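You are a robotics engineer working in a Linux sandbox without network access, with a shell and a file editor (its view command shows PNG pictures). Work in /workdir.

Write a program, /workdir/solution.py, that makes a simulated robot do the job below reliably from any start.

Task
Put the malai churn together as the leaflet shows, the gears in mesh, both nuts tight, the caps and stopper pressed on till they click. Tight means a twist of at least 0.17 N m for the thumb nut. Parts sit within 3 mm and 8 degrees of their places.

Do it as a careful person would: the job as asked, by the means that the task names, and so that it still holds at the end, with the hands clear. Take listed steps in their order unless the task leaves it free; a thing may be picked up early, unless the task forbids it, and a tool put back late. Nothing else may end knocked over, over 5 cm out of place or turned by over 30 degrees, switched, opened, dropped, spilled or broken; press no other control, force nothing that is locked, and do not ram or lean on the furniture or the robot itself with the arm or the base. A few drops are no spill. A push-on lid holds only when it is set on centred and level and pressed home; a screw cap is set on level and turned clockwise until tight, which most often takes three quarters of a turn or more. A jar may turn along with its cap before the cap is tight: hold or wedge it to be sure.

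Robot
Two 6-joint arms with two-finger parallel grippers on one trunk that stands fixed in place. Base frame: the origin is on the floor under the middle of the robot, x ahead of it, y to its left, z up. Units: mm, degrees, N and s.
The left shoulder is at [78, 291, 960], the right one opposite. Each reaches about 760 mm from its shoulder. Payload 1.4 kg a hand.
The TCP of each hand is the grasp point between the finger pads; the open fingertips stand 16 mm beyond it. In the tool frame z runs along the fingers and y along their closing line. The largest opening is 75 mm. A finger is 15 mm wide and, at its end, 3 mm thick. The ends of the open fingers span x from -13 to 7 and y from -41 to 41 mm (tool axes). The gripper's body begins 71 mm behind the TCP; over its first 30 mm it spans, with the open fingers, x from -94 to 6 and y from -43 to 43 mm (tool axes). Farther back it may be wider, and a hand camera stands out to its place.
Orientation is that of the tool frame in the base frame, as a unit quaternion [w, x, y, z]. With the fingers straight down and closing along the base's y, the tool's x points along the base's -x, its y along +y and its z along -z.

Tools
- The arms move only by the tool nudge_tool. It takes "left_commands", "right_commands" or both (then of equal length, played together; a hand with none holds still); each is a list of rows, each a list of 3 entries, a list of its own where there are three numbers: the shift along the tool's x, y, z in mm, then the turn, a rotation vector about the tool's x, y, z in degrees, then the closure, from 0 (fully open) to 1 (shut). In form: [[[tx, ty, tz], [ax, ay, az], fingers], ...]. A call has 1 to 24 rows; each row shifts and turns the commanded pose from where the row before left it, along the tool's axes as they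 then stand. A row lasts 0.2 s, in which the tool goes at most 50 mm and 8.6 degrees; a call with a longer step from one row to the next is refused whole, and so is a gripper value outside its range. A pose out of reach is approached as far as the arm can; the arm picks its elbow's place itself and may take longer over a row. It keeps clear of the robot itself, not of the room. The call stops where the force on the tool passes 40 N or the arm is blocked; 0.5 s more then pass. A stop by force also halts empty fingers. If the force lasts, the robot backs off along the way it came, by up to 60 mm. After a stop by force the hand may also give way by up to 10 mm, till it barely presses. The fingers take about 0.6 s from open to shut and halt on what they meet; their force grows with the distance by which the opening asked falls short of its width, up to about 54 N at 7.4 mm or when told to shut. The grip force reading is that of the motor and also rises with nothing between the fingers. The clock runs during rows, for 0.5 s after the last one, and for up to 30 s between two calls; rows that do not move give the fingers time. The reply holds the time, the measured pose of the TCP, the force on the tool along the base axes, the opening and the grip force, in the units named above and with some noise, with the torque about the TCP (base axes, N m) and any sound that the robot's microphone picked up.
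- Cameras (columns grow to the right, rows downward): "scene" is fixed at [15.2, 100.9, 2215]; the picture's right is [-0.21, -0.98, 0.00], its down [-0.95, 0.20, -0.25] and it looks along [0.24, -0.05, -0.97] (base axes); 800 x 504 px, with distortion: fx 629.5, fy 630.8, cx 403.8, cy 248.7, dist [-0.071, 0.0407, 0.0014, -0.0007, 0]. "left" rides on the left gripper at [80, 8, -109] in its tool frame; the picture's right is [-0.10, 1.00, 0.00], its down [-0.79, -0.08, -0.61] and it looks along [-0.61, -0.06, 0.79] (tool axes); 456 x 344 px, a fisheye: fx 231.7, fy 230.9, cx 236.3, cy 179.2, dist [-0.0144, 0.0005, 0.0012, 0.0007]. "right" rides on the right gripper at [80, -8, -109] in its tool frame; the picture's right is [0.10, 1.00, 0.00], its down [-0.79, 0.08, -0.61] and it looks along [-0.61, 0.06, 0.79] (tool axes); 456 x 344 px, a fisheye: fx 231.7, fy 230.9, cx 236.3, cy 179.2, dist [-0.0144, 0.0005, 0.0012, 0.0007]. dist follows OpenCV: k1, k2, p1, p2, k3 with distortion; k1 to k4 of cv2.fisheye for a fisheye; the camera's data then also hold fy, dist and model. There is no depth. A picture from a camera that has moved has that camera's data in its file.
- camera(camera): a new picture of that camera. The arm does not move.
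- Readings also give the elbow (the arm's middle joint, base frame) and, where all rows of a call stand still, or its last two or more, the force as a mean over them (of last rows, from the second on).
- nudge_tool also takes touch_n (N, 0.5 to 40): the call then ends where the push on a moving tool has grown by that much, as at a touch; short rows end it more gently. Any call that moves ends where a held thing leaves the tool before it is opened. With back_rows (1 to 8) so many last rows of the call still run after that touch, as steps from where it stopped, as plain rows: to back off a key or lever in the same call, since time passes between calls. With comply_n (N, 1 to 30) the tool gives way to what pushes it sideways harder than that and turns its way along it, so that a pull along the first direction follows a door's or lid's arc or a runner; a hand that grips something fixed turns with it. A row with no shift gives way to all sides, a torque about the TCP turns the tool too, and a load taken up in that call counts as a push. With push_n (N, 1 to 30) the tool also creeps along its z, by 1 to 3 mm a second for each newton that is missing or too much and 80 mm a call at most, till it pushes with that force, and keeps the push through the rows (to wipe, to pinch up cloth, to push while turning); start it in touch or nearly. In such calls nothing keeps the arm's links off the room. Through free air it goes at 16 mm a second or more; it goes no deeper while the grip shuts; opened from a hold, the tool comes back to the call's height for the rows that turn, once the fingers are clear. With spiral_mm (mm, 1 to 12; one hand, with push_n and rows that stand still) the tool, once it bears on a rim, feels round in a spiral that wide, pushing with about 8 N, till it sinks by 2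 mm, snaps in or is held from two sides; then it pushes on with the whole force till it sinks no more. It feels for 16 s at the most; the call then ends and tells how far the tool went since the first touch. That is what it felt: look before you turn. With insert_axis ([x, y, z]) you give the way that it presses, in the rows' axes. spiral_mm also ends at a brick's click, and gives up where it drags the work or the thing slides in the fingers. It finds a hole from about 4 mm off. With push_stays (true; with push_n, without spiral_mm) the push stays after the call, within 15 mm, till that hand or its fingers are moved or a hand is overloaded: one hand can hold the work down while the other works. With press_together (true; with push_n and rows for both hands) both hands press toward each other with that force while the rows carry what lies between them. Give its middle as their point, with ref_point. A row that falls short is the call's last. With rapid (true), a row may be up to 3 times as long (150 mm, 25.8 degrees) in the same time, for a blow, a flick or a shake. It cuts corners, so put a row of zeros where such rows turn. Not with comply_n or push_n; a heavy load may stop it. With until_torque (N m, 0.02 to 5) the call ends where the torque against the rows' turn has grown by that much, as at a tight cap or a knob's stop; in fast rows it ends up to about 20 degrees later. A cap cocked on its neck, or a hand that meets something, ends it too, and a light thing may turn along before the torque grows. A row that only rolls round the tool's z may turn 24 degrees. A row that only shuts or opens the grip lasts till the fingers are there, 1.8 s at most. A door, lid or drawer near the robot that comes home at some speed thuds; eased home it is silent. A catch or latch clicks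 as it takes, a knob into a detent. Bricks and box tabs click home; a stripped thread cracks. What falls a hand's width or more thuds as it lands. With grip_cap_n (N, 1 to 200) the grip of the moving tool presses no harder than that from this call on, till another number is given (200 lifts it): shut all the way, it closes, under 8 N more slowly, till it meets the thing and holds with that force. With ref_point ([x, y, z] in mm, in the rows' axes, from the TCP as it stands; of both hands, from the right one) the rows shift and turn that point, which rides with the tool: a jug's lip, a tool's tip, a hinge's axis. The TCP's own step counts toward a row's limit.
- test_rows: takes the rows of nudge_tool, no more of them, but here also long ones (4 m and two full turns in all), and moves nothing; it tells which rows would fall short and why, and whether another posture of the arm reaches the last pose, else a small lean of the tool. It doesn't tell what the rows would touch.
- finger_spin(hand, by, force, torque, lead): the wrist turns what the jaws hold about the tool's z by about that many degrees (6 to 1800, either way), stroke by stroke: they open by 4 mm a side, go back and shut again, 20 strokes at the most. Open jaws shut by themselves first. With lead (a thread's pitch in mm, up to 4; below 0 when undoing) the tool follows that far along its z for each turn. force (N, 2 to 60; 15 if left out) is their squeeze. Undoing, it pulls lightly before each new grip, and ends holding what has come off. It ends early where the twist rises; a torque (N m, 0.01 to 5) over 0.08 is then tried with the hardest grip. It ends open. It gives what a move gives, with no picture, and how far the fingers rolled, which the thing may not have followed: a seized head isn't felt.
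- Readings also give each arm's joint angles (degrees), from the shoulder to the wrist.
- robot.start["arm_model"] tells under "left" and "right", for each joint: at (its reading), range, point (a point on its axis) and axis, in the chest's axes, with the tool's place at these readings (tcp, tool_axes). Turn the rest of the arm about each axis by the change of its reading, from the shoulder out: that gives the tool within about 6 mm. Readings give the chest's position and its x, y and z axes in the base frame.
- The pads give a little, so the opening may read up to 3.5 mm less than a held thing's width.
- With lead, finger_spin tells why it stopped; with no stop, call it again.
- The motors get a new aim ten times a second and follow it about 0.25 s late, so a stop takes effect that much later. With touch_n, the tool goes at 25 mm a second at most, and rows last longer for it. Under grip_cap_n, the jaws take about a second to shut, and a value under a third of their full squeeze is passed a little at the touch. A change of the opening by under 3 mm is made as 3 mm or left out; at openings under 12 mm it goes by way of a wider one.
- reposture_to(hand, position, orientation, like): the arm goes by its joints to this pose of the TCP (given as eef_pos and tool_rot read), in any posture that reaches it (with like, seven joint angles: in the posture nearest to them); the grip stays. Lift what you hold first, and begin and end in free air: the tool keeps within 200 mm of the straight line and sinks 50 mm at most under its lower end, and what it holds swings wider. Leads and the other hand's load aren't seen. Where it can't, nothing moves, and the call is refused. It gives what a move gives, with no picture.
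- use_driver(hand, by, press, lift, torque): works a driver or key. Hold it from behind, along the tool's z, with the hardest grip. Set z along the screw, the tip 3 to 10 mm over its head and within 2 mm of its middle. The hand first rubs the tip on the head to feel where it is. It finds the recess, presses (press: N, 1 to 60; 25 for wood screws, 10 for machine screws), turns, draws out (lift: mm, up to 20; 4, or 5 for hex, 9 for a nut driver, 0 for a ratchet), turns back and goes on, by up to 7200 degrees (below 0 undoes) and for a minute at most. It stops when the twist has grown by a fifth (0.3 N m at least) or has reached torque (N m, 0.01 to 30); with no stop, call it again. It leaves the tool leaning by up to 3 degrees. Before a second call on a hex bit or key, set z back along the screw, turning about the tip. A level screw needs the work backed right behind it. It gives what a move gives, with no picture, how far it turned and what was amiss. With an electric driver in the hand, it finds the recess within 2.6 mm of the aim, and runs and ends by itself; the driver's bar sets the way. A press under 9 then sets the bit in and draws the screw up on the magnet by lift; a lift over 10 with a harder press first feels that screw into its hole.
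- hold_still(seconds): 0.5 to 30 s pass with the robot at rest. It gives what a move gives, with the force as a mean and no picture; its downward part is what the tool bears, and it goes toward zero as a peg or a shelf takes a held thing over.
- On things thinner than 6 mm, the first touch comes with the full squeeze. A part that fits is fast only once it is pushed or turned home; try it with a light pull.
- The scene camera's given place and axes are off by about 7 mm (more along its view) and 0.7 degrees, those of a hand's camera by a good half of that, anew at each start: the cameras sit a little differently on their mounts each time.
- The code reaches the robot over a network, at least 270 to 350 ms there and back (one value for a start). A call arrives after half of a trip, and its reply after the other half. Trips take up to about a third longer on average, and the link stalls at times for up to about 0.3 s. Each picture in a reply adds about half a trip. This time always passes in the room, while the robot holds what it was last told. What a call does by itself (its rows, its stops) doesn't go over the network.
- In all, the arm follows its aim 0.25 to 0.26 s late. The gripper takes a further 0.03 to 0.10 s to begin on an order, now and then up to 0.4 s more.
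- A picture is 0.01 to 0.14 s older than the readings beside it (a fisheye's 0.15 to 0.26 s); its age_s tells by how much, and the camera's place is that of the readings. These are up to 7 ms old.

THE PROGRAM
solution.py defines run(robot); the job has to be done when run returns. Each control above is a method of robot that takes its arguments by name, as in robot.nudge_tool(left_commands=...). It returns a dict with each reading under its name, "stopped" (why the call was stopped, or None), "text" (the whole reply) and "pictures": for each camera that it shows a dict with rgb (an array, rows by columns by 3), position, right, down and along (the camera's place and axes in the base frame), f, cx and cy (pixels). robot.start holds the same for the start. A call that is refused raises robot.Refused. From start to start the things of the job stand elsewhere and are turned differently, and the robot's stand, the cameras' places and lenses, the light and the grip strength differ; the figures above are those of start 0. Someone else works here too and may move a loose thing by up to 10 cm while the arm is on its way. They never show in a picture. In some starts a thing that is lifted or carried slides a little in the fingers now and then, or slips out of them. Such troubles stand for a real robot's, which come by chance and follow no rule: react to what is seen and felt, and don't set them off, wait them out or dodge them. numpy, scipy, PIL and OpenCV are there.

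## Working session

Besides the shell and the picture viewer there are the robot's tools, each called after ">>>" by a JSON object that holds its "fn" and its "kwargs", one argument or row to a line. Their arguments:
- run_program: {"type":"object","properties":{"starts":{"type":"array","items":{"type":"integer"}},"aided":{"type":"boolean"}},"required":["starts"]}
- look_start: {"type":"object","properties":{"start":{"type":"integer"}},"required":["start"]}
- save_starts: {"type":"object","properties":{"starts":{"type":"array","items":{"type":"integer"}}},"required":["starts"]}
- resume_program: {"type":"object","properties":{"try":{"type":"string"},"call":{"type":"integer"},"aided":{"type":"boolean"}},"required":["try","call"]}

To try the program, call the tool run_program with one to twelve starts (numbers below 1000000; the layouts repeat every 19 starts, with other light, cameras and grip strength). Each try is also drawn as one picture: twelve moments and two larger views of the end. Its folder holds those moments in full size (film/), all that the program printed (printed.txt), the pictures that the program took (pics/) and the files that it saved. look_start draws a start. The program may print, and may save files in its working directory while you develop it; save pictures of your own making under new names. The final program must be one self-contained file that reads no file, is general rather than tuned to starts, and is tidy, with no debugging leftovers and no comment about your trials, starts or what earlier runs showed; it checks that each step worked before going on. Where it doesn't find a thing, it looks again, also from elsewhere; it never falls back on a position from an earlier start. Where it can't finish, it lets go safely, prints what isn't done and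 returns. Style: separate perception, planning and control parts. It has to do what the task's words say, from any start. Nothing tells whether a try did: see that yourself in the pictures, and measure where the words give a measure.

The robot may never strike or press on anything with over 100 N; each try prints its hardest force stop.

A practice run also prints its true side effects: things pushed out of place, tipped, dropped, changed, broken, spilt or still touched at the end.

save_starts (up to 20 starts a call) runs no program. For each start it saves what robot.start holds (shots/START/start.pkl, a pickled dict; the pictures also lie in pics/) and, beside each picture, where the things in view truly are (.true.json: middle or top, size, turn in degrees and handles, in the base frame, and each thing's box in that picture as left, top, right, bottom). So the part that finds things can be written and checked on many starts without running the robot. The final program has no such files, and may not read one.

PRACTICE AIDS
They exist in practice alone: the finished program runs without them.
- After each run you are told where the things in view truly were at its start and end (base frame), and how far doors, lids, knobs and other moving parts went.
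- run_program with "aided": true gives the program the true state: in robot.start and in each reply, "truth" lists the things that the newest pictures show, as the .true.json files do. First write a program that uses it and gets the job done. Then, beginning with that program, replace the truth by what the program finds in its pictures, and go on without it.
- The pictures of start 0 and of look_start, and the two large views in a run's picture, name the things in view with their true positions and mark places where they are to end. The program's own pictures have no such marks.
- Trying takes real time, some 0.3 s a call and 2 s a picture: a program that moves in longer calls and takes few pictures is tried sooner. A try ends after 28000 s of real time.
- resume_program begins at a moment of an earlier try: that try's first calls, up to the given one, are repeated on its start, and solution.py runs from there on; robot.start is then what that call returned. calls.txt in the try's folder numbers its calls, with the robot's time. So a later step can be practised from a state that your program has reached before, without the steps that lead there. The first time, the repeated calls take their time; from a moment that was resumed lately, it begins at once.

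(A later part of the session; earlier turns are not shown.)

```bash
cd /workdir; cat src/e_survey.py
```

```text
# ======================================================================================================
# Perception: the table from above
# ======================================================================================================

class Plan:
    """A level grid, seen from above: rows run along x, columns along y."""

    def __init__(self, low, high, cell):
        self.cell = cell
        self.xy = np.stack(np.meshgrid(*(np.arange(a, b, cell) for a, b in zip(low, high)), indexing="ij"), -1)

    def points(self, z):
        return np.dstack([self.xy, np.full(self.xy.shape[:2], z)])

    def mosaic(self, views, z, image_of):
        """The median of the views' images laid out on the level z, and where any of them is valid and not NaN."""
        layers = [np.full(self.xy.shape[:2], np.inf)]
        for view in views:
            uv = view.project(self.points(z))
            layers.append(np.where(view.shows(uv), sample(image_of(view), uv), np.inf))
        layers = np.sort(layers, axis=0)
        count = np.isfinite(layers).sum(0)
        middle = np.take_along_axis(layers, np.array([(count - 1) // 2, count // 2]), 0).mean(0)
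        return np.where(count > 0, middle, 0).astype(np.float32), count > 0

    def kernel(self, outline, yaw, half):
        """A mask, half cells to each side, of an outline turned by yaw."""
        corners = np.rint((outline @ rot(EZ * yaw)[:2, :2].T / self.cell + half)[:, ::-1] * 16).astype(np.int32)
        return cv2.fillPoly(np.zeros((2 * half + 1,) * 2, np.uint8), [corners], 1, shift=4).astype(np.float32)

    def contrast(self, image, known, inner, outer, yaw=0.0):
        """For each cell, the image's mean inside the inner outline less its mean between that and the outer one."""
        half = math.ceil(np.linalg.norm(outer, axis=1).max() / self.cell)
        inside, known = self.kernel(inner, yaw, half), known.astype(np.float32)
        total = lambda values, kernel: cv2.filter2D(values, -1, kernel, borderType=cv2.BORDER_CONSTANT)
        mean = lambda kernel: total(image * known, kernel) / (total(known, kernel) + 0.1 * kernel.sum())
        return mean(inside) - mean(self.kernel(outer, yaw, half) * (1 - inside))

    def peak(self, score):
        at = np.unravel_index(np.argmax(score), score.shape)
        return float(score[at]), self.xy[at]


TOP = Plan((100, -760), (950, 760), 5.0)
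WORKSPACE = (np.abs(TOP.xy - [440, 0]) < [220, 570]).all(2)


def colour_cast(views):
    """How warm the bare table looks to a camera; much of the workspace is bare, and the rest is mostly warmer."""
    warm, known = TOP.mosaic(views, TABLE, warmth)
    return float(np.quantile(warm[known & WORKSPACE], 0.3))


def find_board(views, side):
    """The wooden board on that side of the robot (1 left, -1 right)."""
    wood, known = TOP.mosaic(views, BOARD_TOP, woodness)
    shapes, here = (rectangle(-140, 140, -125, 125), rectangle(-165, 165, -150, 150)), WORKSPACE & (side * TOP.xy[..., 1] > 60)
    _, xy, yaw = strongest((*TOP.peak(TOP.contrast(wood, known, *shapes, yaw) * here), yaw) for yaw in range(-40, 41, 4))
    return Body("board", BOARD, upright([*xy, TABLE], yaw))


def table_colour(views, boards):
    """The colour of the bare table, sampled behind the boards and between them; it serves as the camera's white."""
    a, b = (board.T[:3, 3] for board in boards)
    P = [(a + b) / 2 + [x, y, 0] for x in range(-140, 141, 20) for y in range(-120, 121, 20) if math.hypot(x, y) > 90]
    P = np.array([p for p in P if min(board.distance(p[None])[0] for board in boards) > 20])
    seen = [sample(view.light, view.project(P)[:, None])[view.shows(view.project(P)), 0] for view in views]
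    seen = np.vstack(seen)
    return np.median(seen / seen.sum(1, keepdims=True), axis=0) * np.median(seen.sum(1))


def find_table_edges(views, boards):
    """The x of the table's front edge and the y of its right edge, where the wall is."""
    bare, known = TOP.mosaic(views, TABLE, lambda view: view.tint("table"))
    x, y = TOP.xy[:, 0, 0], TOP.xy[0, :, 1]
    middle, right = np.mean([board.T[:2, 3] for board in boards], axis=0), boards[1].T[1, 3] - 140

    def onset(profile, places, allowed):
        rise = np.convolve(profile, np.r_[np.ones(8), -np.ones(8)], "same")
        return float(places[np.argmax(np.where(allowed, rise, -np.inf))])

    across, along = (y > right - 60) & (y < middle[1] + 300), np.abs(x - middle[0]) < 140
    front = onset(bare[:, across].mean(1), x, x < middle[0] - 100)
    return front, onset(bare[along].sum(0) / (known[along].sum(0) + 1), y, y < right)


def find_leaflet(views, boards):
    """The leaflet, found by its pale foot behind the boards."""
    pale, known = TOP.mosaic(views, TABLE + 3, lambda view: view.tint("paper"))
    shapes = rectangle(0, 40, -210, 210), rectangle(-35, 40, -230, 230)
    behind = TOP.xy[..., 0] > min(board.T[0, 3] for board in boards)
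    _, xy, yaw = strongest((*TOP.peak(TOP.contrast(pale, known, *shapes, yaw) * behind), yaw) for yaw in range(-30, 31, 2))
    return Body("leaflet", LEAFLET, upright([*xy, TABLE], yaw))


def find_pot(views, low, high, lidded=False):
    """The pot or the lid on it, sought between two corners, with the share of its edges that the views bear out."""
    plan = Plan(low, high, 2.0)
    if lidded:
        teal = plan.mosaic(views, TABLE + RIM + LID_TOP, lambda view: view.tint("teal"))
        _, xy = plan.peak(plan.contrast(*teal, circle(59), circle(75)))
        body = Body("lid", SOLIDS["lid"], upright([*xy, TABLE + RIM]))
    else:
        steep = plan.mosaic(views, TABLE + RIM, steepness)
        _, xy = plan.peak(sum(plan.contrast(*steep, circle(r), circle(70)) * r * r * sign for r, sign in ((60.5, 1), (52.5, -1))))
        body = Body("pot", SOLIDS["pot"], upright([*xy, TABLE]))
    views = nearest(views, [*xy, TABLE + RIM], 5)
    slide(body, views, [], lattice(12))
    fit(body, views, information([5, 5, 0.3, 0.2, 0.2, 0.01]), reaches=(6, 4, 3))
    _, body = strongest((support(twin, views, reach=3), twin) for twin in map(body.turned, range(0, 180, 3)))
    return fit(body, views, information([3, 3, 0.3, 0.2, 0.2, 3]), reaches=(3, 3, 2, 2)), body


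def find_spindle(views, boards):
    """The spindle and its holder near a corner of a board, with the share of their edges that the views bear out."""
    found = []
    for board, x, y in itertools.product(boards, (-HOLDER[0], HOLDER[0]), (-HOLDER[1], HOLDER[1])):
        holder, spindle = (Body(name, SOLIDS[name], board.T @ upright([x, y, 10])) for name in ("holder", "spindle"))
        score = fit(spindle, nearest(views, spindle.middle, 5), information([2, 2, 0.2, 0.2, 0.2, 0.1]), [holder, spindle],
                    riders=[holder])
        found.append((score, spindle, holder))
    return strongest(found)


def nearest(views, point, count, reach=math.inf):
    """The nearest views that show a point and what is round it."""
    around = np.asarray(point) + 12 * np.array([0 * EX, EX, -EX, EY, -EY])
    distance = lambda view: np.linalg.norm(view.T[:3, 3] - point)
    return sorted((v for v in views if distance(v) < reach and v.shows(v.project(around)).all()), key=distance)[:count]


# ======================================================================================================
# Perception: telling the parts and how they lie
# ======================================================================================================

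FLAT = information([4, 4, 0.3, 0.3, 0.3, 15])  # the weights of guesses for a part that stands, and for any other
LOOSE = information([4, 4, 1.5, 10, 10, 15])


def blanked(image, view, bodies):
    """The image with NaN where the bodies are."""
    mask = np.zeros(image.shape, np.uint8)
    for body in bodies:
        X = apply(inv(view.T) @ body.T, body.solid.points[::3])
        if X[:, 2].min() > 0:
            fill_hull(mask, view.pixels(X), 1)
    return np.where(cv2.dilate(mask, np.ones((3, 3), np.uint8)), np.float32("nan"), image)


def sightings(views, world, name=None):
    """Places where the views show something new that is like the named part, or like anything; the clearest first."""
    plan, patch, scores = Plan((60, -700), (850, 700), 2.5), KINDS[name].patch if name else 12, []
    images = {view: blanked(view.tint(KINDS[name].colour) if name else steepness(view), view, world.parts) for view in views}
    for level in (BOARD_TOP + 5, TABLE + 5):
        image, known = plan.mosaic(views, level, images.get)
        scores.append(plan.contrast(image, known, circle(patch), circle(1.3 * patch + 14)) * known)
    off_board = world.board_distance(plan.points(TABLE + 5))
    shade = ramp(level_distance(plan.xy, world.named("pot")[0].middle), 85, 70)
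    score = np.where(off_board < 0, scores[0], np.maximum(*scores)) * world.on_table(plan.xy)
    score *= (1 - 0.5 * ramp(off_board, 50, 150)) * (1 - 0.6 * shade)
    for _ in range(8):
        clarity, xy = plan.peak(score)
        if clarity > 0.08:
            yield np.array([*xy, BOARD_TOP + 5])
        score[level_distance(plan.xy, xy) < patch + 9] = 0


def centred(spot, views, name):
    """The middle of the part's coloured patch at a spot."""
    kind, reach = KINDS[name], SOLIDS[name].radius
    plan = Plan(spot[:2] - 1.6 * reach, spot[:2] + 1.6 * reach, max(1.0, reach / 20))
    tint, _ = plan.mosaic(views, spot[2], lambda view: view.tint(kind.colour))
    xy = spot[:2]
    for _ in range(4):
        weights = tint * (np.linalg.norm(plan.xy - xy, axis=2) < 1.1 * reach)
        xy = (np.tensordot(weights, plan.xy, 2) + xy) / (weights.sum() + 1)
    return np.array([*xy, spot[2]])


def ways_to_lie(name, spot, world):
    """The part in each pose in which it may rest at a spot, with the heights by which that pose may be off."""
    kind, solid = KINDS[name], SOLIDS[name]
    faces = [rot(EZ * yaw) @ rot(EX * flip) for yaw in kind.yaws for flip in (0, 180)[:1 if kind.two_faced else 2]]
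    sides = [rot(EZ * yaw) @ R for R in kind.sides for yaw in range(0, 180 if kind.two_faced else 360, 20)]
    for level, R in itertools.product(set(world.ground(spot + lattice(1) * 7)), faces + sides):
        T = pose([*(spot - R @ kind.centre)[:2], level - (solid.points @ R[2]).min()], R)
        yield Body(name, solid, T, abs(R[2, 2]) > 0.999), (0,)
    for outward, face, angle in itertools.product(world.ledges(spot, solid.radius), faces, kind.leans):
        R = rot(np.cross(EZ, outward) * angle) @ face
        P = apply(pose(spot - R @ kind.centre, R), solid.points)
        yield Body(name, solid, pose(spot - R @ kind.centre + EZ * (world.ground(P) - P[:, 2]).max(), R), False), (-5, -2.5, 0, 2.5)


def likeness(body, views, others):
    """How well the body's silhouette covers its colour in the views (0 to 1)."""
    both, either, into = 0.0, 1.0, inv(body.T)
    steps = np.linspace(-1, 1, 27)
    disc = np.array([(a, b) for a in steps for b in steps if a * a + b * b <= 1])
    for view in views:
        eye = view.T[:3, 3]
        distance = np.linalg.norm(body.middle - eye)
        uv = view.project(body.middle) + disc * (body.solid.radius + 4) * view.focal / distance
        uv = uv[view.shows(uv)]
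        if len(uv):
            ends = eye + view.rays(uv) * (distance + body.solid.radius)
            covered = body.solid.hides(apply(into, ends), apply(into, eye))
            tint = sample(view.tint(KINDS[body.name].colour), uv[:, None])[:, 0]
            for other in others:
                tint[other.solid.hides(apply(inv(other.T), ends), apply(inv(other.T), eye)) & ~covered] = 0
            both, either = both + tint @ covered, either + np.maximum(tint, covered).sum()
    return both / either


def hollowness(body, views):
    """How much darker the body's holes look than their rims (-1 to 1)."""
    total = 0.0
    for view, (z, r) in itertools.product(views, KINDS[body.name].holes):
        facing = unit(view.T[:3, 3] - apply(body.T, EZ * z)) @ body.T[:3, 2] * (1 if z else -1)
        rings = np.array([np.c_[circle(radius, n=12), np.full(12, z)] for radius in (r / 2, r + 1.7)])
        hole, rim = np.log(sample(view.light, view.project(apply(body.T, rings))).mean(2) + 50)
        total += ramp(facing, 0.2, 0.6) * np.clip(np.quantile(rim, 0.3) - np.median(hole), -1, 1)
    return total / len(views)


def overturned(body):
    return body.at(body.T @ pose(2 * KINDS[body.name].centre, rot(EX * 180)))


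def recognise(name, spot, views, world):
    """The named part as it best fits the views at a spot, and a score for that (0 to 1)."""
    kind, spot = KINDS[name], centred(spot, views, name)
    parts = [part for part in world.parts if part.distance(spot[None])[0] < SOLIDS[name].radius + 20]
    others, guesses = parts + world.boards, []

    def merit(body):
        afloat = ramp(abs(world.ground_gap(body)), 1.5, 7)
        return likeness(body, views, parts) / 3 + 0.12 * (hollowness(body, views) - afloat) + 0.03 * body.flat

    def fitted(body, reaches=(4, 3, 3, 2, 2)):
        borne = fit(body, views, FLAT if body.flat else LOOSE, others, reaches)
        return 2 / 3 * borne + merit(body), body

    for body, heights in ways_to_lie(name, spot, world):
        guesses.append((slide(body, views, others, lattice(9, heights)) + merit(body), body))
    guesses = [body for _, body in sorted(guesses, key=lambda guess: -guess[0])]
    score, body = strongest(map(fitted, guesses[:6] + [body for body in guesses[6:] if body.flat][:2]))
    if not body.flat and not kind.two_faced:
        score, body = strongest([(score, body), fitted(overturned(body))])
    if kind.twins:
        _, twin = strongest((support(twin, views, others), twin) for twin in map(body.turned, kind.twins))
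        body.T = twin.T
        score, _ = fitted(body, (2, 2))
    return score, overturned(body) if kind.two_faced and tilt(body.T) > 90 else body


# ======================================================================================================
# Perception: the part in the hand, and the churn as it grows
# ======================================================================================================

def fit_held(view, body, spread, guess=None):
    """Fits a body in the hand, which may be off by spread across, between and down the fingers' pads."""
    closing = view.tool[:3, 1]
    across = unit(np.cross(EZ, closing))
    axes = np.array([across, closing, np.cross(across, closing)]).T
    weight = information(spread, axes, body.T[:3, :3] @ view.held.grip.pinch) + spin_lock(body)
    return fit(body, [view], weight, (), (3, 2, 2), guess, slop=VIEW_SLOP / 10)


def best_shifted(view, axis, angles, shifts, doubt):
    """The part in the hand, turned about its pinched point and shifted as suits the picture best; less is likelier."""
    body = view.held.body_at(view.tool)
    pinch = apply(body.T, view.held.grip.pinch)
    turned = [(angle, body.at(pose(pinch, rot(axis * angle)) @ pose(-pinch) @ body.T)) for angle in angles]
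    costs = doubt * np.linalg.norm(shifts, axis=1)
    return strongest((slide(twin, [view], [], shifts, costs) - doubt * abs(angle) / 2, twin) for angle, twin in turned)[1]


def see_taken(view):
    """Fits a part that has just been gripped; it may have been pushed or turned on the ground. Returns the share borne out."""
    held = view.held
    across = unit(np.cross(EZ, view.tool[:3, 1]))
    angles = [0] if is_round(held.body) and tilt(held.origin) < 4 else range(-12, 13, 3)
    twins = held.body_at(view.tool), best_shifted(view, EZ, angles, np.outer(np.arange(-9, 9.1, 0.5), across), 0.006)
    held.borne, twin = strongest((fit_held(view, twin, [2, 0.4, 0.35, 0.5, 0.7, 3]), twin) for twin in twins)
    log(' taken %.2f' % held.borne, difference(inv(view.tool) @ twin.T, held.T), 'off grip', difference(inv(view.tool) @ twin.T, inv(held.grip.T)), truth(twin))  #D
    held.body.T = twin.T
    held.T = held.anchor = inv(view.tool) @ twin.T
    return held.borne


def see_held(view):
    """Fits the part in the hand anew; it may have slid along the fingers, swung or turned. Returns the share borne out."""
    held, closing = view.held, view.tool[:3, 1]
    twin = held.body_at(view.tool)
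    borne = fit_held(view, twin, [0.2, 0.3, 1.0, 0.4, 0.6, 1.3], view.tool @ held.anchor)
    if borne < max(0.8 * held.borne, 0.3):
        shifts = np.outer(np.arange(-10, 14.1, 0.5), unit(closing * closing[2] - EZ))
        axes = [closing] + [twin.T[:3, 2]] * (not is_round(held.body))
        rivals = [best_shifted(view, axis, range(-24, 25, 3), shifts, 0.006) for axis in axes]
        score, rival = strongest((fit_held(view, rival, [0.7, 0.3, 1.5, 0.5, 2, 3]), rival) for rival in rivals)
        if score - 0.004 * np.linalg.norm(difference(rival.T, twin.T)[3:]) > max(0.3, borne + 0.12):
            log(' SLID', '%.2f %.2f' % (borne, score), difference(rival.T, twin.T))  #D
            borne, twin, held.anchor = score, rival, inv(view.tool) @ rival.T
    log(' held %.2f' % borne, difference(inv(view.tool) @ twin.T, held.T), truth(twin))  #D
    held.body.T, held.T, held.borne = twin.T, inv(view.tool) @ twin.T, (held.borne + borne) / 2
    return borne


def is_round(body):
    return body.name in KINDS and len(KINDS[body.name].yaws) == 1


def spin_lock(body):
    """A weight that keeps a round part from being turned about its own axis."""
    return information([1e3, 1e3, 1e3, 1e3, 1e3, 0.1 if is_round(body) else 1e3], body.T[:3, :3])


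class Churn:
    """The pot with the parts that are on it so far."""

    def __init__(self, pot):
        self.parts, self.hosts, self.filled, self.views = [pot], {}, {}, []

    def __getitem__(self, name):
        return next((part for part in self.parts if part.name == name), None)

    def add(self, part, place):
        self.parts.append(part)
        self.hosts[part], self.filled[place], self.views = self[place.host], part, []

    def remove(self, place):
        part = self.filled.pop(place)
        self.parts.remove(part)
        del self.hosts[part]

    def borne_by(self, host):
        return [body for part in self.hosts if self.hosts[part] is host for body in (part, *self.borne_by(part))]

    def seat(self, place, yaw, above=0.0):
        return self[place.host].T @ upright((*place.xy, place.z + above), yaw)

    def mouth(self, place, k, yaw, above=0.0):
        host, top, _ = place.mouths[k]
        return pose(apply(self[host].T, (*place.xy, top + above)), self.seat(place, yaw)[:3, :3])

    def relocate(self, found):
        """Moves the whole churn to where the pot or its lid has been found anew."""
        old = self[found.name].T
        T = min((found.T, found.turned(180).T), key=lambda T: abs(difference(T, old)[5]))
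        move(self.parts, T @ inv(old))
        self.views = []

    def follow_nut(self, view, before, after, turned):
        """Finds the churn again after a nut has been taken from before to after, and turned clockwise by that much."""
        lid, shift = self["lid"], (after - before) * [1, 1, 0]
        twins = [lid.at(upright(before + shift, -angle) @ pose(-before) @ lid.T) for angle in range(0, round(turned) + 4, 2)]
        _, twin = strongest((slide(twin, [view], [], lattice(3)), twin) for twin in twins)
        move(self.parts, twin.T @ inv(lid.T))
        self.views = []

    def hover(self, place, yaw):
        """Where a part waits over its place, clear of the whole churn."""
        top = max(apply(part.T, part.solid.points)[:, 2].max() for part in self.parts)
        return self.mouth(place, 0, yaw, max(33.0, top + 12 - self.mouth(place, 0, yaw)[2, 3]))

    def yaws(self, place):
        """The yaws that suit a place; for the small gear, those at which its teeth fall between the crank's."""
        if place.name != "gear":
            return place.yaws
        crank, spindle = self["crank"].T, self["spindle"].T
        line = heading(spindle[:3, 3] - crank[:3, 3])
        clash = lambda yaw: abs(wrap((heading(crank[:3, 0]) - line) * 26 / 360 + (heading(spindle[:3, 0]) + yaw - line) / 36 - 0.5, 1))
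        return sorted(place.yaws, key=clash)[:2]

    def refit(self, body, views, weight, guess=None, riders=(), reaches=(3, 2, 2)):
        before = body.T
        score = fit(body, views, weight, self.parts, reaches, guess, riders)
        move([part for part in self.borne_by(body) if part not in riders], body.T @ inv(before))
        return score

    def check(self, part, place, views):
        """How well the views bear out a part where it is thought to be, and how well and where else on its way there."""
        others, free = [body for body in self.parts if body is not part], 3 * (len(views) > 1)
        seated = part.at(part.T)
        slide(seated, views, others, lattice(free))
        shifts = lattice(free, np.arange(2, self.mouth(place, 0, 0, 4)[2, 3] - part.T[2, 3], 1.5))
        twins = map(part.turned, [0] if is_round(part) else range(-16, 17, 4))
        _, raised = strongest((slide(twin, views, others, shifts), twin) for twin in twins)
        scores = (fit(seated, views, information([1, 1, 0.7, 0.7, 0.7, 4]) + spin_lock(part), others, (3, 2, 2)),
                  fit(raised, views, information([1, 1, 1.5, 5, 5, 5]) + spin_lock(part), others, (3, 2, 2)))
        log('CHECK', part.name, len(views), '%.2f %.2f' % scores, difference(seated.T, part.T)[[2, 5]], difference(raised.T, part.T), truth(part))  #D
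        return *scores, raised

    def fit_pot(self, view, reaches):
        pot, lid = self["pot"], self["lid"]
        level = upright((*pot.T[:2, 3], TABLE), heading(pot.T[:3, 0]))
        return self.refit(pot, [view], information([4, 4, 1, 0.3, 0.3, 4]), level, [lid] if lid else [], reaches), pot.T

    def see(self, view):
        """Fits the pot, the lid and the spindle to a new picture. Tells whether the churn is seen there."""
        pot, lid, spindle = self["pot"], self["lid"], self["spindle"]
        if lid:
            centred_pot = lid.T @ upright(-EZ * RIM, 180 * (lid.T[:3, 0] @ pot.T[:3, 0] < 0))
            move([pot, *(nut for nut in self.parts if nut.name == "nut")], centred_pot @ inv(pot.T))
        top, before = lid or pot, pot.T
        borne, T = self.fit_pot(view, (4, 3, 2, 2))
        if borne < 0.45:
            move(self.parts, before @ inv(pot.T))
            _, twin = strongest((slide(twin, [view], [], lattice(14)), twin) for twin in map(top.turned, range(-20, 21, 4)))
            move(self.parts, twin.T @ inv(top.T))
            score, found = self.fit_pot(view, (4, 3, 2, 2))
            log(' pot sought %.2f %.2f' % (borne, score), difference(found, before))  #D
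            borne, T = (score, found) if score > max(0.33, borne + 0.08) else (borne, T)
        move(self.parts, (T if borne > 0.25 else before) @ inv(pot.T))
        if borne <= 0.25:
            log(' POT UNSEEN %.2f' % borne)  #D
            return False
        move(self.views, pot.T @ inv(before))
        self.views = (self.views if lid else self.views[:1] + self.views[1:][-1:])[-2:] + [view]
        log(' pot %.2f' % borne, difference(pot.T, before), pot.T[:3, 3])  #D
        if lid:
            self.refit(lid, self.views, information([0.4, 0.4, 0.2, 0.1, 0.1, 0.4]))
            log(' lid', difference(inv(pot.T) @ lid.T, pose()))  #D
        if spindle:
            self.see_spindle(0 if self["bush"] else 3 if lid else 7)
        return True

    def see_spindle(self, play):
        """Fits the spindle, whose top can lean by play to any side. It is thought to stay unless the views tell otherwise."""
        lid, spindle, lever = self["lid"], self["spindle"], SPINDLE_TOP - PIVOT
        base = lid.T @ pose(-EZ * RIM) if lid else self["pot"].T
        group, pivot = [spindle, *self.borne_by(spindle)], apply(base, EZ * (SOCKET_TOP - COLLAR + PIVOT))
        top, before = pivot + lever * base[:3, 2], apply(spindle.T, EZ * SPINDLE_TOP)
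        leaning = lambda to: pose(pivot, swing(spindle.T[:3, 2], unit(to - pivot)) @ spindle.T[:3, :3]) @ pose(-EZ * PIVOT)
        move(group, leaning(top) @ inv(spindle.T))
        shifts = np.array([shift for shift in lattice(play) if np.linalg.norm(shift) <= play])
        scores = -2.0 * ramp(level_distance(top + shifts, before), 0.7, 3.5)
        for view, body in itertools.product(self.views, group):
            edges = edges_of(body, view, [part for part in self.parts if part is not body])
            if edges is not None:
                scores = scores + edges.match(shifts, (edges.points[:, 2] - pivot[2]) / lever)
        move(group, leaning(top + shifts[np.argmax(scores)]) @ inv(spindle.T))
        self.refit(spindle, self.views, information([0.3, 0.3, 0.2, 0.35, 0.35, 1.5], None, PIVOT * EZ))
        log(' spindle', 'yaw %.1f' % heading((inv(base) @ spindle.T)[:3, 0]), 'top', (apply(spindle.T, EZ * SPINDLE_TOP) - top)[:2], shifts[np.argmax(scores)][:2], truth(spindle)[-24:])  #D
```

```bash
cd /workdir; cat src/f_planning.py
```

```text
# ======================================================================================================
# Planning: free ways and places to look from
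# ======================================================================================================

ROOMY = 30.0  # clearances are not told apart beyond this
CRUISE = TABLE + 55  # no loose part reaches higher, wherever it may have got to


def gap_between(a, b):
    return (cdist(a[:, :3], b[:, :3]) - a[:, 3:] - b[:, 3]).min()


class World:
    """Everything that is known to stand on the table or in the robot's way."""

    def __init__(self):
        self.fixtures, self.boards, self.parts = [Body("slab", SLAB, pose())], [], []
        self.front = self.wall = -math.inf
        self.setbacks, self.chance = 0, np.random.default_rng(0)

    def whim(self):
        """A chance term for ratings. It grows with each setback, so that a plan which has failed gives way to others."""
        return self.chance.normal(0, min(self.setbacks, 4))

    @property
    def bodies(self):
        return self.fixtures + self.boards + self.parts

    def named(self, name):
        return [part for part in self.parts if part.name == name]

    def swapped(self, part, other):
        """A copy of this world with another body instead of a part."""
        world = copy.copy(self)
        world.parts = [other if body is part else body for body in self.parts]
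        return world

    def near(self, body):
        """The other bodies that may hide some of this one."""
        return [b for b in self.boards + self.parts if b is not body and b.distance(body.middle[None])[0] < body.solid.radius + 30]

    def on_table(self, xy, margin=0.0):
        """Whether these places are on the table, and not behind the leaflet's foot or far from both boards."""
        P = np.concatenate([xy, np.full(xy.shape[:-1] + (1,), TABLE + 5)], -1).reshape(-1, 3)
        near = self.board_distance(P) < 260
        clear = np.min([body.distance(P) for body in self.fixtures], axis=0) > max(margin, 12)
        return (near & clear & (P[:, 0] > self.front + margin) & (P[:, 1] > self.wall + margin)).reshape(xy.shape[:-1])

    def board_distance(self, P):
        return np.min([board.distance(P.reshape(-1, 3)) for board in self.boards], axis=0).reshape(P.shape[:-1])

    def ground(self, P):
        """The height of the table or the board under each point."""
        on = [np.all(np.abs(apply(inv(board.T), P)[:, :2]) < BOARD.high[:2] - 1, axis=1) for board in self.boards]
        return np.where(np.any(on, axis=0), BOARD_TOP, TABLE)

    def ground_gap(self, body):
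        """How far a body is above the table and the boards; negative if it is sunk into them."""
        P = apply(body.T, body.solid.points)
        return min(P[:, 2].min() - TABLE, self.board_distance(P).min())

    def ledges(self, point, reach):
        """The outward directions of the boards' edges that are within reach of a point."""
        for board in self.boards:
            local = apply(inv(board.T), point)
            beyond = np.abs(local[:2]) - BOARD.high[:2]
            for k in (0, 1):
                if abs(beyond[k]) < reach and beyond[1 - k] < reach:
                    yield board.T[:3, k] * np.sign(local[k])

    def ledge_distance(self, P):
        beyond = [(np.abs(apply(inv(board.T), P)[:, :2]) - BOARD.high[:2] + 1).max(1) for board in self.boards]
        return np.abs(beyond).min(0)

    def room(self, P, part):
        """How far each point is from all that stands on the table, the part and the boards apart."""
        return np.min([body.distance(P) for body in self.fixtures + self.parts if body is not part], axis=0)

    def clearance(self, balls, ignore=(), floor=TABLE):
        gap = min(ROOMY, (balls[:, 2] - balls[:, 3]).min() - floor, (balls[:, 1] - balls[:, 3]).min() - self.wall - 10)
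        for body in self.bodies:
            if body not in ignore:
                near = np.linalg.norm(balls[:, :3] - body.middle, axis=1) - balls[:, 3] < body.solid.radius + gap
                if near.any():
                    gap = min(gap, (body.distance(balls[near, :3]) - balls[near, 3]).min())
        return gap


class Planner:
    """Plans for one arm, with the other arm at its resting place."""

    def __init__(self, world, arm, width=None, ignore=()):
        self.world, self.arm, self.kin = world, arm, arm.kin
        self.hand = hand_balls(arm.width if width is None else width)
        self.hand[self.hand[:, 2] < -30, 3] += 3.0
        self.ignore, self.cargo = list(ignore), np.zeros((0, 4))
        if arm.held:
            points = arm.held.body.solid.points
            points = apply(arm.held.T, points[::len(points) // 120 + 1])
            self.cargo = np.c_[points, np.zeros(len(points))]
            self.ignore.append(arm.held.body)
        other = arm.rig.other(arm)
        strangers = other.balls(other.home)
        self.strangers = strangers[(strangers[:, 3] > 6) | (np.arange(len(strangers)) % 4 == 0)]

    def clearance(self, q, laden=True, floor=TABLE):
        T = self.kin.fk(q)
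        hand = np.vstack([carried(T, self.hand)] + [carried(T, self.cargo)] * laden)
        upper, fore = self.kin.link_balls(q)
        balls = np.vstack([hand, fore])
        return min(self.world.clearance(balls, self.ignore, floor), gap_between(balls, self.strangers) - 8.0,
                   gap_between(hand, upper) + 8.0)

    def rate(self, T, away=None, graze=0.0):
        """How well the tool can stand at T and come there from T shifted by away; None if it can't.

        The hand may come nearer to things than usual by graze."""
        away = -30 * T[:3, 2] if away is None else away
        q = self.kin.ik(T)
        if q is None or self.clearance(q, False) < -1.2 - graze:
            return None
        high, near = (self.kin.ik(shifted(T, d)) for d in (away, 5 * unit(away)))
        if high is None or near is None:
            return None
        room = min(self.clearance(near, False), self.clearance(high, False))
        slack = min(np.minimum(p - self.kin.limits[:, 0], self.kin.limits[:, 1] - p).min() for p in (q, high))
        if room < 1.0 - graze:
            return None
        return min(room, 6.0) + min(slack, 20) / 5 - abs(q[5]) / 40 - max(0, 45 - q[2]) / 10 + self.world.whim() / 2

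    def straight(self, A, B, step=15.0):
        """Postures along a straight line of the tool, or None."""
        x = difference(B, A)
        count = math.ceil(max(np.linalg.norm(x[:3]) / step, np.linalg.norm(x[3:]) / 5, 1))
        leg = [self.kin.ik(nudged(A, x * k / count), 0.0) for k in range(1, count + 1)]
        return None if any(q is None for q in leg) else leg

    def sweep(self, a, b):
        """Postures between two postures."""
        count = math.ceil(max(np.abs(b - a)[:3].max() / 2.5, np.abs(b - a).max() / 7, 1))
        return [a + (b - a) * k / count for k in range(1, count + 1)]

    def raised(self, q, height, gap=-math.inf):
        """A leg from the posture up to a height; it slants where plumb up is out of reach or not free by the gap."""
        T = self.kin.fk(q)
        if height < T[2, 3] + 5:
            return []
        inward = unit((self.kin.foot - T[:3, 3]) * [1, 1, 0])
        for pull in [inward * k for k in (0, 8, 20, -20, 45, -45, 80, -80, 130)] + [EX * k for k in (30, 60, 100)]:
            leg = self.straight(T, shifted(T, pull + EZ * (height - T[2, 3])))
            if leg and self.free(leg, gap):
                return leg
        return None

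    def free(self, leg, gap, floor=TABLE):
        return gap == -math.inf or all(self.clearance(q, floor=floor) >= gap for q in leg[::-1])

    def route(self, start, goal, margin=15.0, cruise=CRUISE):
        """Legs that bring the arm from posture to posture by the lowest free way, or None."""
        ends = [min(margin, self.clearance(q)) - 2.0 for q in (start, goal)]
        low = min(self.kin.fk(q)[2, 3] for q in (start, goal))
        for height in low + np.array([0, 25, 50, 80, 110, 140, 180, 230, 290]):
            up, down = self.raised(start, height, ends[0]), self.raised(goal, height, ends[1])
            if up is None or down is None:
                continue
            across = self.sweep((up or [start])[-1], (down or [goal])[-1])
            short = np.abs(across[-1] - start).max() < 8
            if self.free(across, min(ends)) if short else self.free(across, margin - 2.0, cruise - margin):
                return [leg for leg in (up, across, down[-2::-1] + [goal] if down else []) if leg]
        return None

    def detour(self, start, goal):
        """Legs from posture to posture by way of the arm's resting place, or None."""
        halves = self.route(start, self.arm.home, 8.0), self.route(self.arm.home, goal, 8.0)
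        return None if None in halves else halves[0] + halves[1]

    def stroke(self, point):
        """The longest run of postures in which the tool turns clockwise round the plumb line through a point."""
        outward, runs = heading(point - self.kin.foot), [[]]
        for slant in (0, 10, 18):
            turns = [rot(EZ * (outward + yaw)) @ rot(-EY * slant) @ DOWN for yaw in range(100, -101, -10)]
            postures = [self.kin.ik(pose(point + EZ * slant / 12 - R @ PAD, R), 6.0) for R in turns]
            groups = itertools.groupby(postures, lambda q: q is not None and self.clearance(q, False) > 1)
            runs += [list(run) for free, run in groups if free]
            if max(map(len, runs)) > 10:
                break
        return max(runs, key=len)

    def viewpoint(self, target, size, bearing):
        """A posture from which the camera sees all within size of the target, looking about along the bearing."""
        outward = heading(target - self.kin.foot)
        tall = [body for body in self.world.parts + self.world.fixtures if body.distance(target[None])[0] > 12]
        for distance in (115 + size) * np.array([1, 1.15, 1.35, 1.65, 2.1]):
            above = min(26.0, 40 - math.degrees(size / distance))
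            for slope, swerve in ((36, 0), (36, 20), (36, -20), (48, 0), (22, 0), (48, 30), (48, -30), (8, 0)):
                eye = target + rot(EZ * (bearing + swerve)) @ rot(-EY * slope) @ EZ * distance
                if any(body.solid.hides(apply(inv(body.T), target[None]), apply(inv(body.T), eye))[0] for body in tall):
                    continue
                for rise, turn in itertools.product((above, above - 10), (0, 0.4)):
                    yaw = bearing + swerve + turn * wrap(outward - bearing - swerve)
                    R = rot(EZ * yaw) @ rot(-EY * (slope + rise - 37)) @ DOWN
                    q = self.kin.ik(pose(eye - R @ self.arm.mount[:3, 3], R))
                    if q is not None and self.clearance(q, floor=CRUISE - 18) >= 18:
                        return q
        return None


# ======================================================================================================
# Planning: grips, and places to put things down
# ======================================================================================================

def side_grips(part, skews=(0,)):
    """The grips from any side that suit how the part lies, each with how far the tool leans for it."""
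    R, foot = part.T[:3, :3], part.bottom
    for square in itertools.chain(*(from_any_side(*pinch) for pinch in PINCHES[part.name])):
        closing, along = R[2] @ square.T[:3, 1:3]
        if abs(closing) < (0.36 if part.name == "paddle" else 0.27) and along < -0.55:
            for grip in (askew(square, skew) if skew else square for skew in skews):
                balls = carried(grip.T, hand_balls(grip.width + 2))
                if lowest(part.T, balls) > foot - 1.2 and (part.solid.distance(balls[:, :3]) - balls[:, 3]).min() > -1:
                    yield grip, lean(part.T @ grip.T)


def lowest(T, balls):
    return (apply(T, balls[:, :3])[:, 2] - balls[:, 3]).min()


def placings(world, arm, part, churn, place):
    """For each grip with which the arm can reach the part's place: (how well, the grip, the part's yaw there)."""
    grips = UPRIGHT_GRIPS[part.name]
    planner, rated = Planner(world, arm, grips[0].width + 8, [part]), {}
    seats = {yaw: churn.seat(place, yaw, place.drop) for yaw in churn.yaws(place)}
    away = churn.hover(place, 0)[:3, 3] - churn.seat(place, 0, place.drop)[:3, 3]
    for grip, (yaw, seat) in itertools.product(grips, seats.items()):
        key = tuple(np.round((seat @ grip.T)[:3].ravel(), 2))
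        if key not in rated:
            rated[key] = planner.rate(seat @ grip.T, away)
        if rated[key] is not None:
            yield rated[key] - grip.cost, grip, yaw


def plan_mount(world, arm, part, churn, place):
    """The best grip and yaw with which the arm can take the part straight to its place, or None."""
    if tilt(part.T) > 4:
        return None
    planner = Planner(world, arm, UPRIGHT_GRIPS[part.name][0].width + 12, [part])
    pick = functools.lru_cache(None)(lambda grip: planner.rate(part.T @ grip.T))
    return strongest((pick(grip) + rating, grip, yaw) for rating, grip, yaw in placings(world, arm, part, churn, place)
                     if pick(grip) is not None)


def transfers(world, arm, part, options, count, graze=0.0):
    """The first workable ones of some options, each (cost, grip, poses for the part), as (score, grip, pose)."""
    planners = functools.lru_cache(lambda width: Planner(world, arm, width + 12, [part]))
    picks = functools.lru_cache(None)(lambda grip: planners(grip.width).rate(part.T @ grip.T, graze=graze))
    found = []
    for cost, grip, poses in sorted(options, key=lambda option: option[0] + world.whim() / 2):
        if picks(grip) is not None:
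            rated = [(planners(grip.width).rate(T @ grip.T), T) for T in poses]
            workable = [(picks(grip) + rating - cost, grip, T) for rating, T in rated if rating is not None]
            found, count = found + workable, count - bool(workable)
            if count == 0:
                break
    return sorted(found, key=lambda option: -option[0])


def free_spots(world, arms, part):
    """A few places apart from each other where the part can be put down within the arms' easy reach, the best first."""
    xy, radius = Plan((150, -600), (600, 650), 15.0).xy.reshape(-1, 2), part.solid.radius
    P = np.c_[xy, np.zeros(len(xy))][world.on_table(xy, radius + 35)]
    P[:, 2] = world.ground(P)
    room, ledge = world.room(P + 8 * EZ, part) - radius, world.ledge_distance(P) - min(radius, 60)
    stretch = np.max([np.abs(level_distance(P, arm.kin.foot) - 350) for arm in arms], axis=0)
    score = np.minimum(room, 50) + np.minimum(ledge, 30) + 2 * (P[:, 2] - TABLE) - stretch / 4 - (stretch / 40) ** 3
    score[(room < 5) | (ledge < 3)] = -np.inf
    for _ in range(3):
        if np.isfinite(score).any():
            spot = P[np.argmax(score)]
            yield spot
            score[level_distance(P, spot) < 60] = -np.inf


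def ways_down(part, grips, spot, tilts):
    """Options for putting the part down at a spot, tilted by one of the tilts so that the tool leans the less."""
    kind = KINDS[part.name]
    for grip, pick_lean in grips:
        flip = rot(EX * 180) if kind.two_faced and grip.T[2, 2] > 0 else np.eye(3)
        along = flip @ grip.T[:3, 2]
        axis = unit(np.cross(along, -EZ)) if abs(along[2]) < 0.999 else flip @ grip.T[:3, 1]
        axis = EX * math.copysign(1, axis[0]) if kind.bladed and abs(along[2]) < 0.7 else axis
        hidden = apply(inv(grip.T), kind.centre)[0] < -10
        for angle in tilts:
            R = rot(axis * angle) @ flip
            T = pose(-R @ kind.centre * [1, 1, 0] - EZ * (part.solid.points @ R[2]).min(), R)
            put_lean = lean(T @ grip.T)
            if put_lean < 64 and lowest(T @ grip.T, hand_balls(grip.width + 4)) > -1:
                cost = grip.cost + (pick_lean / 30) ** 2 + (put_lean / 30) ** 2 + abs(wrap(angle, 90)) / 8 + 4 * hidden
                yield cost, grip, (upright(spot, yaw) @ T for yaw, T in zip(range(0, 360, 20), itertools.repeat(T)))


def plan_upright(world, arm, part, taker, graze=0.0, count=6, skews=(0,)):
    """Grips, and poses in which to put the part down within the taker's reach so that it comes to stand on its foot."""
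    grips, tilts = list(side_grips(part, skews)), range(0, KINDS[part.name].rights + 1, 5)
    spots = itertools.islice(free_spots(world, [arm, taker], part), count)
    return next(filter(None, (transfers(world, arm, part, ways_down(part, grips, spot, tilts), count, graze) for spot in spots)), [])


def plan_askew(world, arm, part, taker, graze=0.0):
    """Likewise with the closing line tilted, which gets at a squat part under an overhang."""
    squat = is_round(part) and part.solid.high[2] > 12 and part.solid.radius < 25
    return plan_upright(world, arm, part, taker, graze, skews=(20, -20, 27, -27, 34, -34)) if squat else []


def plan_sideways(world, arm, part, taker, graze=0.0):
    """Likewise for laying the part on its side, such that the taker can then set it upright."""
    grips = list(side_grips(part))
    for spot in free_spots(world, [arm, taker], part) if KINDS[part.name].sides else ():
        for option in transfers(world, arm, part, ways_down(part, grips, spot, (80, 90, 100)), 4, graze)[:12]:
            T = option[2]
            lying = part.at(pose(T[:3, 3], swing(T[:3, 2], unit(T[:3, 2] * [1, 1, 0])) @ T[:3, :3]))
            if plan_upright(world.swapped(part, lying), taker, lying, taker, count=1):
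                return [option]
    return []


def plan_drag(world, arm, part):
    """The tool's poses at the start and the end of a drag by the fingertips that brings the part within more grips, or None."""
    P = apply(part.T, part.solid.points)
    top, grips = P[P[:, 2] > P[:, 2].max() - 1].mean(0), [grip for grip, _ in side_grips(part)]
    grips, plans = grips[::len(grips) // 60 + 1], []
    shut, opened = Planner(world, arm, 0.0, [part]), Planner(world, arm, PINCHES[part.name][0][0] + 12, [part])
    turns = [rot(EZ * yaw) @ rot(EX * roll) @ rot(EY * slant) @ DOWN
             for roll, slant, yaw in itertools.product((0, 15, -15), SLANTS, ANY_YAW)]
    turns = [R for R in turns if shut.rate(pose(top - R @ TIPS, R), graze=1.0) is not None]
    for shift in np.vstack([np.c_[circle(distance, n=12), np.zeros(12)] for distance in (14, 28, 50, 80, 110)]):
        swept = np.vstack([P[::4] + shift * share + EZ for share in np.linspace(0.2, 1, 5)])
        clear = world.board_distance(swept).min() > 0 and world.room(swept, part).min() > 1
        if clear and world.ground(top + shift[None]) == world.ground(top[None]) and world.on_table(P[:, :2] + shift[:2], 8).all():
            swung = rot(EZ * wrap(heading(top + shift - arm.kin.foot) - heading(top - arm.kin.foot)))
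            strokes = ((pose(top - R @ TIPS, R), pose(top + shift - S @ TIPS, S)) for R in turns for S in (R, swung @ R))
            count = sum(opened.rate(shifted(part.T, shift) @ grip.T) is not None for grip in grips)
            stroke = count and next((stroke for stroke in strokes if shut.rate(stroke[1], graze=1.0) is not None), None)
            if stroke:
                plans.append((math.log(count) - np.linalg.norm(shift) / 30 + world.whim() / 4, *stroke))
    return strongest(plans)


def handiest(plans, world, taker, part, grips):
    """The first plan after which the taker can take the part by one of the grips, or else the very first."""
    planner = Planner(world, taker, grips[0].width + 12, [part])
    for plan in plans:
        T = plan[2]
        settled = pose(T[:3, 3], swing(T[:3, 2], EZ) @ T[:3, :3])
        if tilt(T) > 45 or sum(planner.rate(settled @ grip.T) is not None for grip in grips) >= len(grips) / 3:
            return plan
    return plans[0]


def awkwardness(T, arms):
    """By how much the places on a pot at T are too far from the arms, or too near."""
    middles = [level_distance(T[:3, 3], arm.kin.foot) for arm in arms]
    studs = apply(T, [[STUD, 0, 0], [-STUD, 0, 0]])
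    reaches = level_distance(studs, arms[1].kin.foot)
    return max(*middles, reaches.max() - 15, 400) - 400 + 290 - min(*middles, reaches.min() + 30, studs[:, 0].min() + 35, 290)


def plan_pot(world, arms, pot):
    """An arm, a grip and a pose that bring the pot within easy reach of both arms, or None if that gains little."""
    xy = Plan((220, -150), (460, 151), 10.0).xy.reshape(-1, 2)
    P = np.c_[xy, np.full(len(xy), TABLE)][world.on_table(xy, 75)]
    P = P[(world.ground(P) == TABLE) & (world.ledge_distance(P) > 70)]
    goals = [(awkwardness(T, arms) + 2 * max(0, 115 - room) + level_distance(p, pot.T[:3, 3]) / 20 + abs(turn) / 8, T)
             for p, room in zip(P, world.room(P + 15 * EZ, pot)) if room > 75
             for turn in (0, 25, -25, 50, -50, 75, -75) for T in [upright(p, heading(pot.T[:3, 0]) + turn)]]
    goals = sorted((goal for goal in goals if goal[0] < awkwardness(pot.T, arms) - 35), key=lambda goal: goal[0])[:80:4]
    options = [(cost / 5 + (pick_lean / 15) ** 2, grip, [T]) for grip, pick_lean in side_grips(pot) for cost, T in goals]
    plans = [(score, arm, grip, T) for arm in arms for score, grip, T in transfers(world, arm, pot, options, 12)[:1]]
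    return strongest(plans)
```

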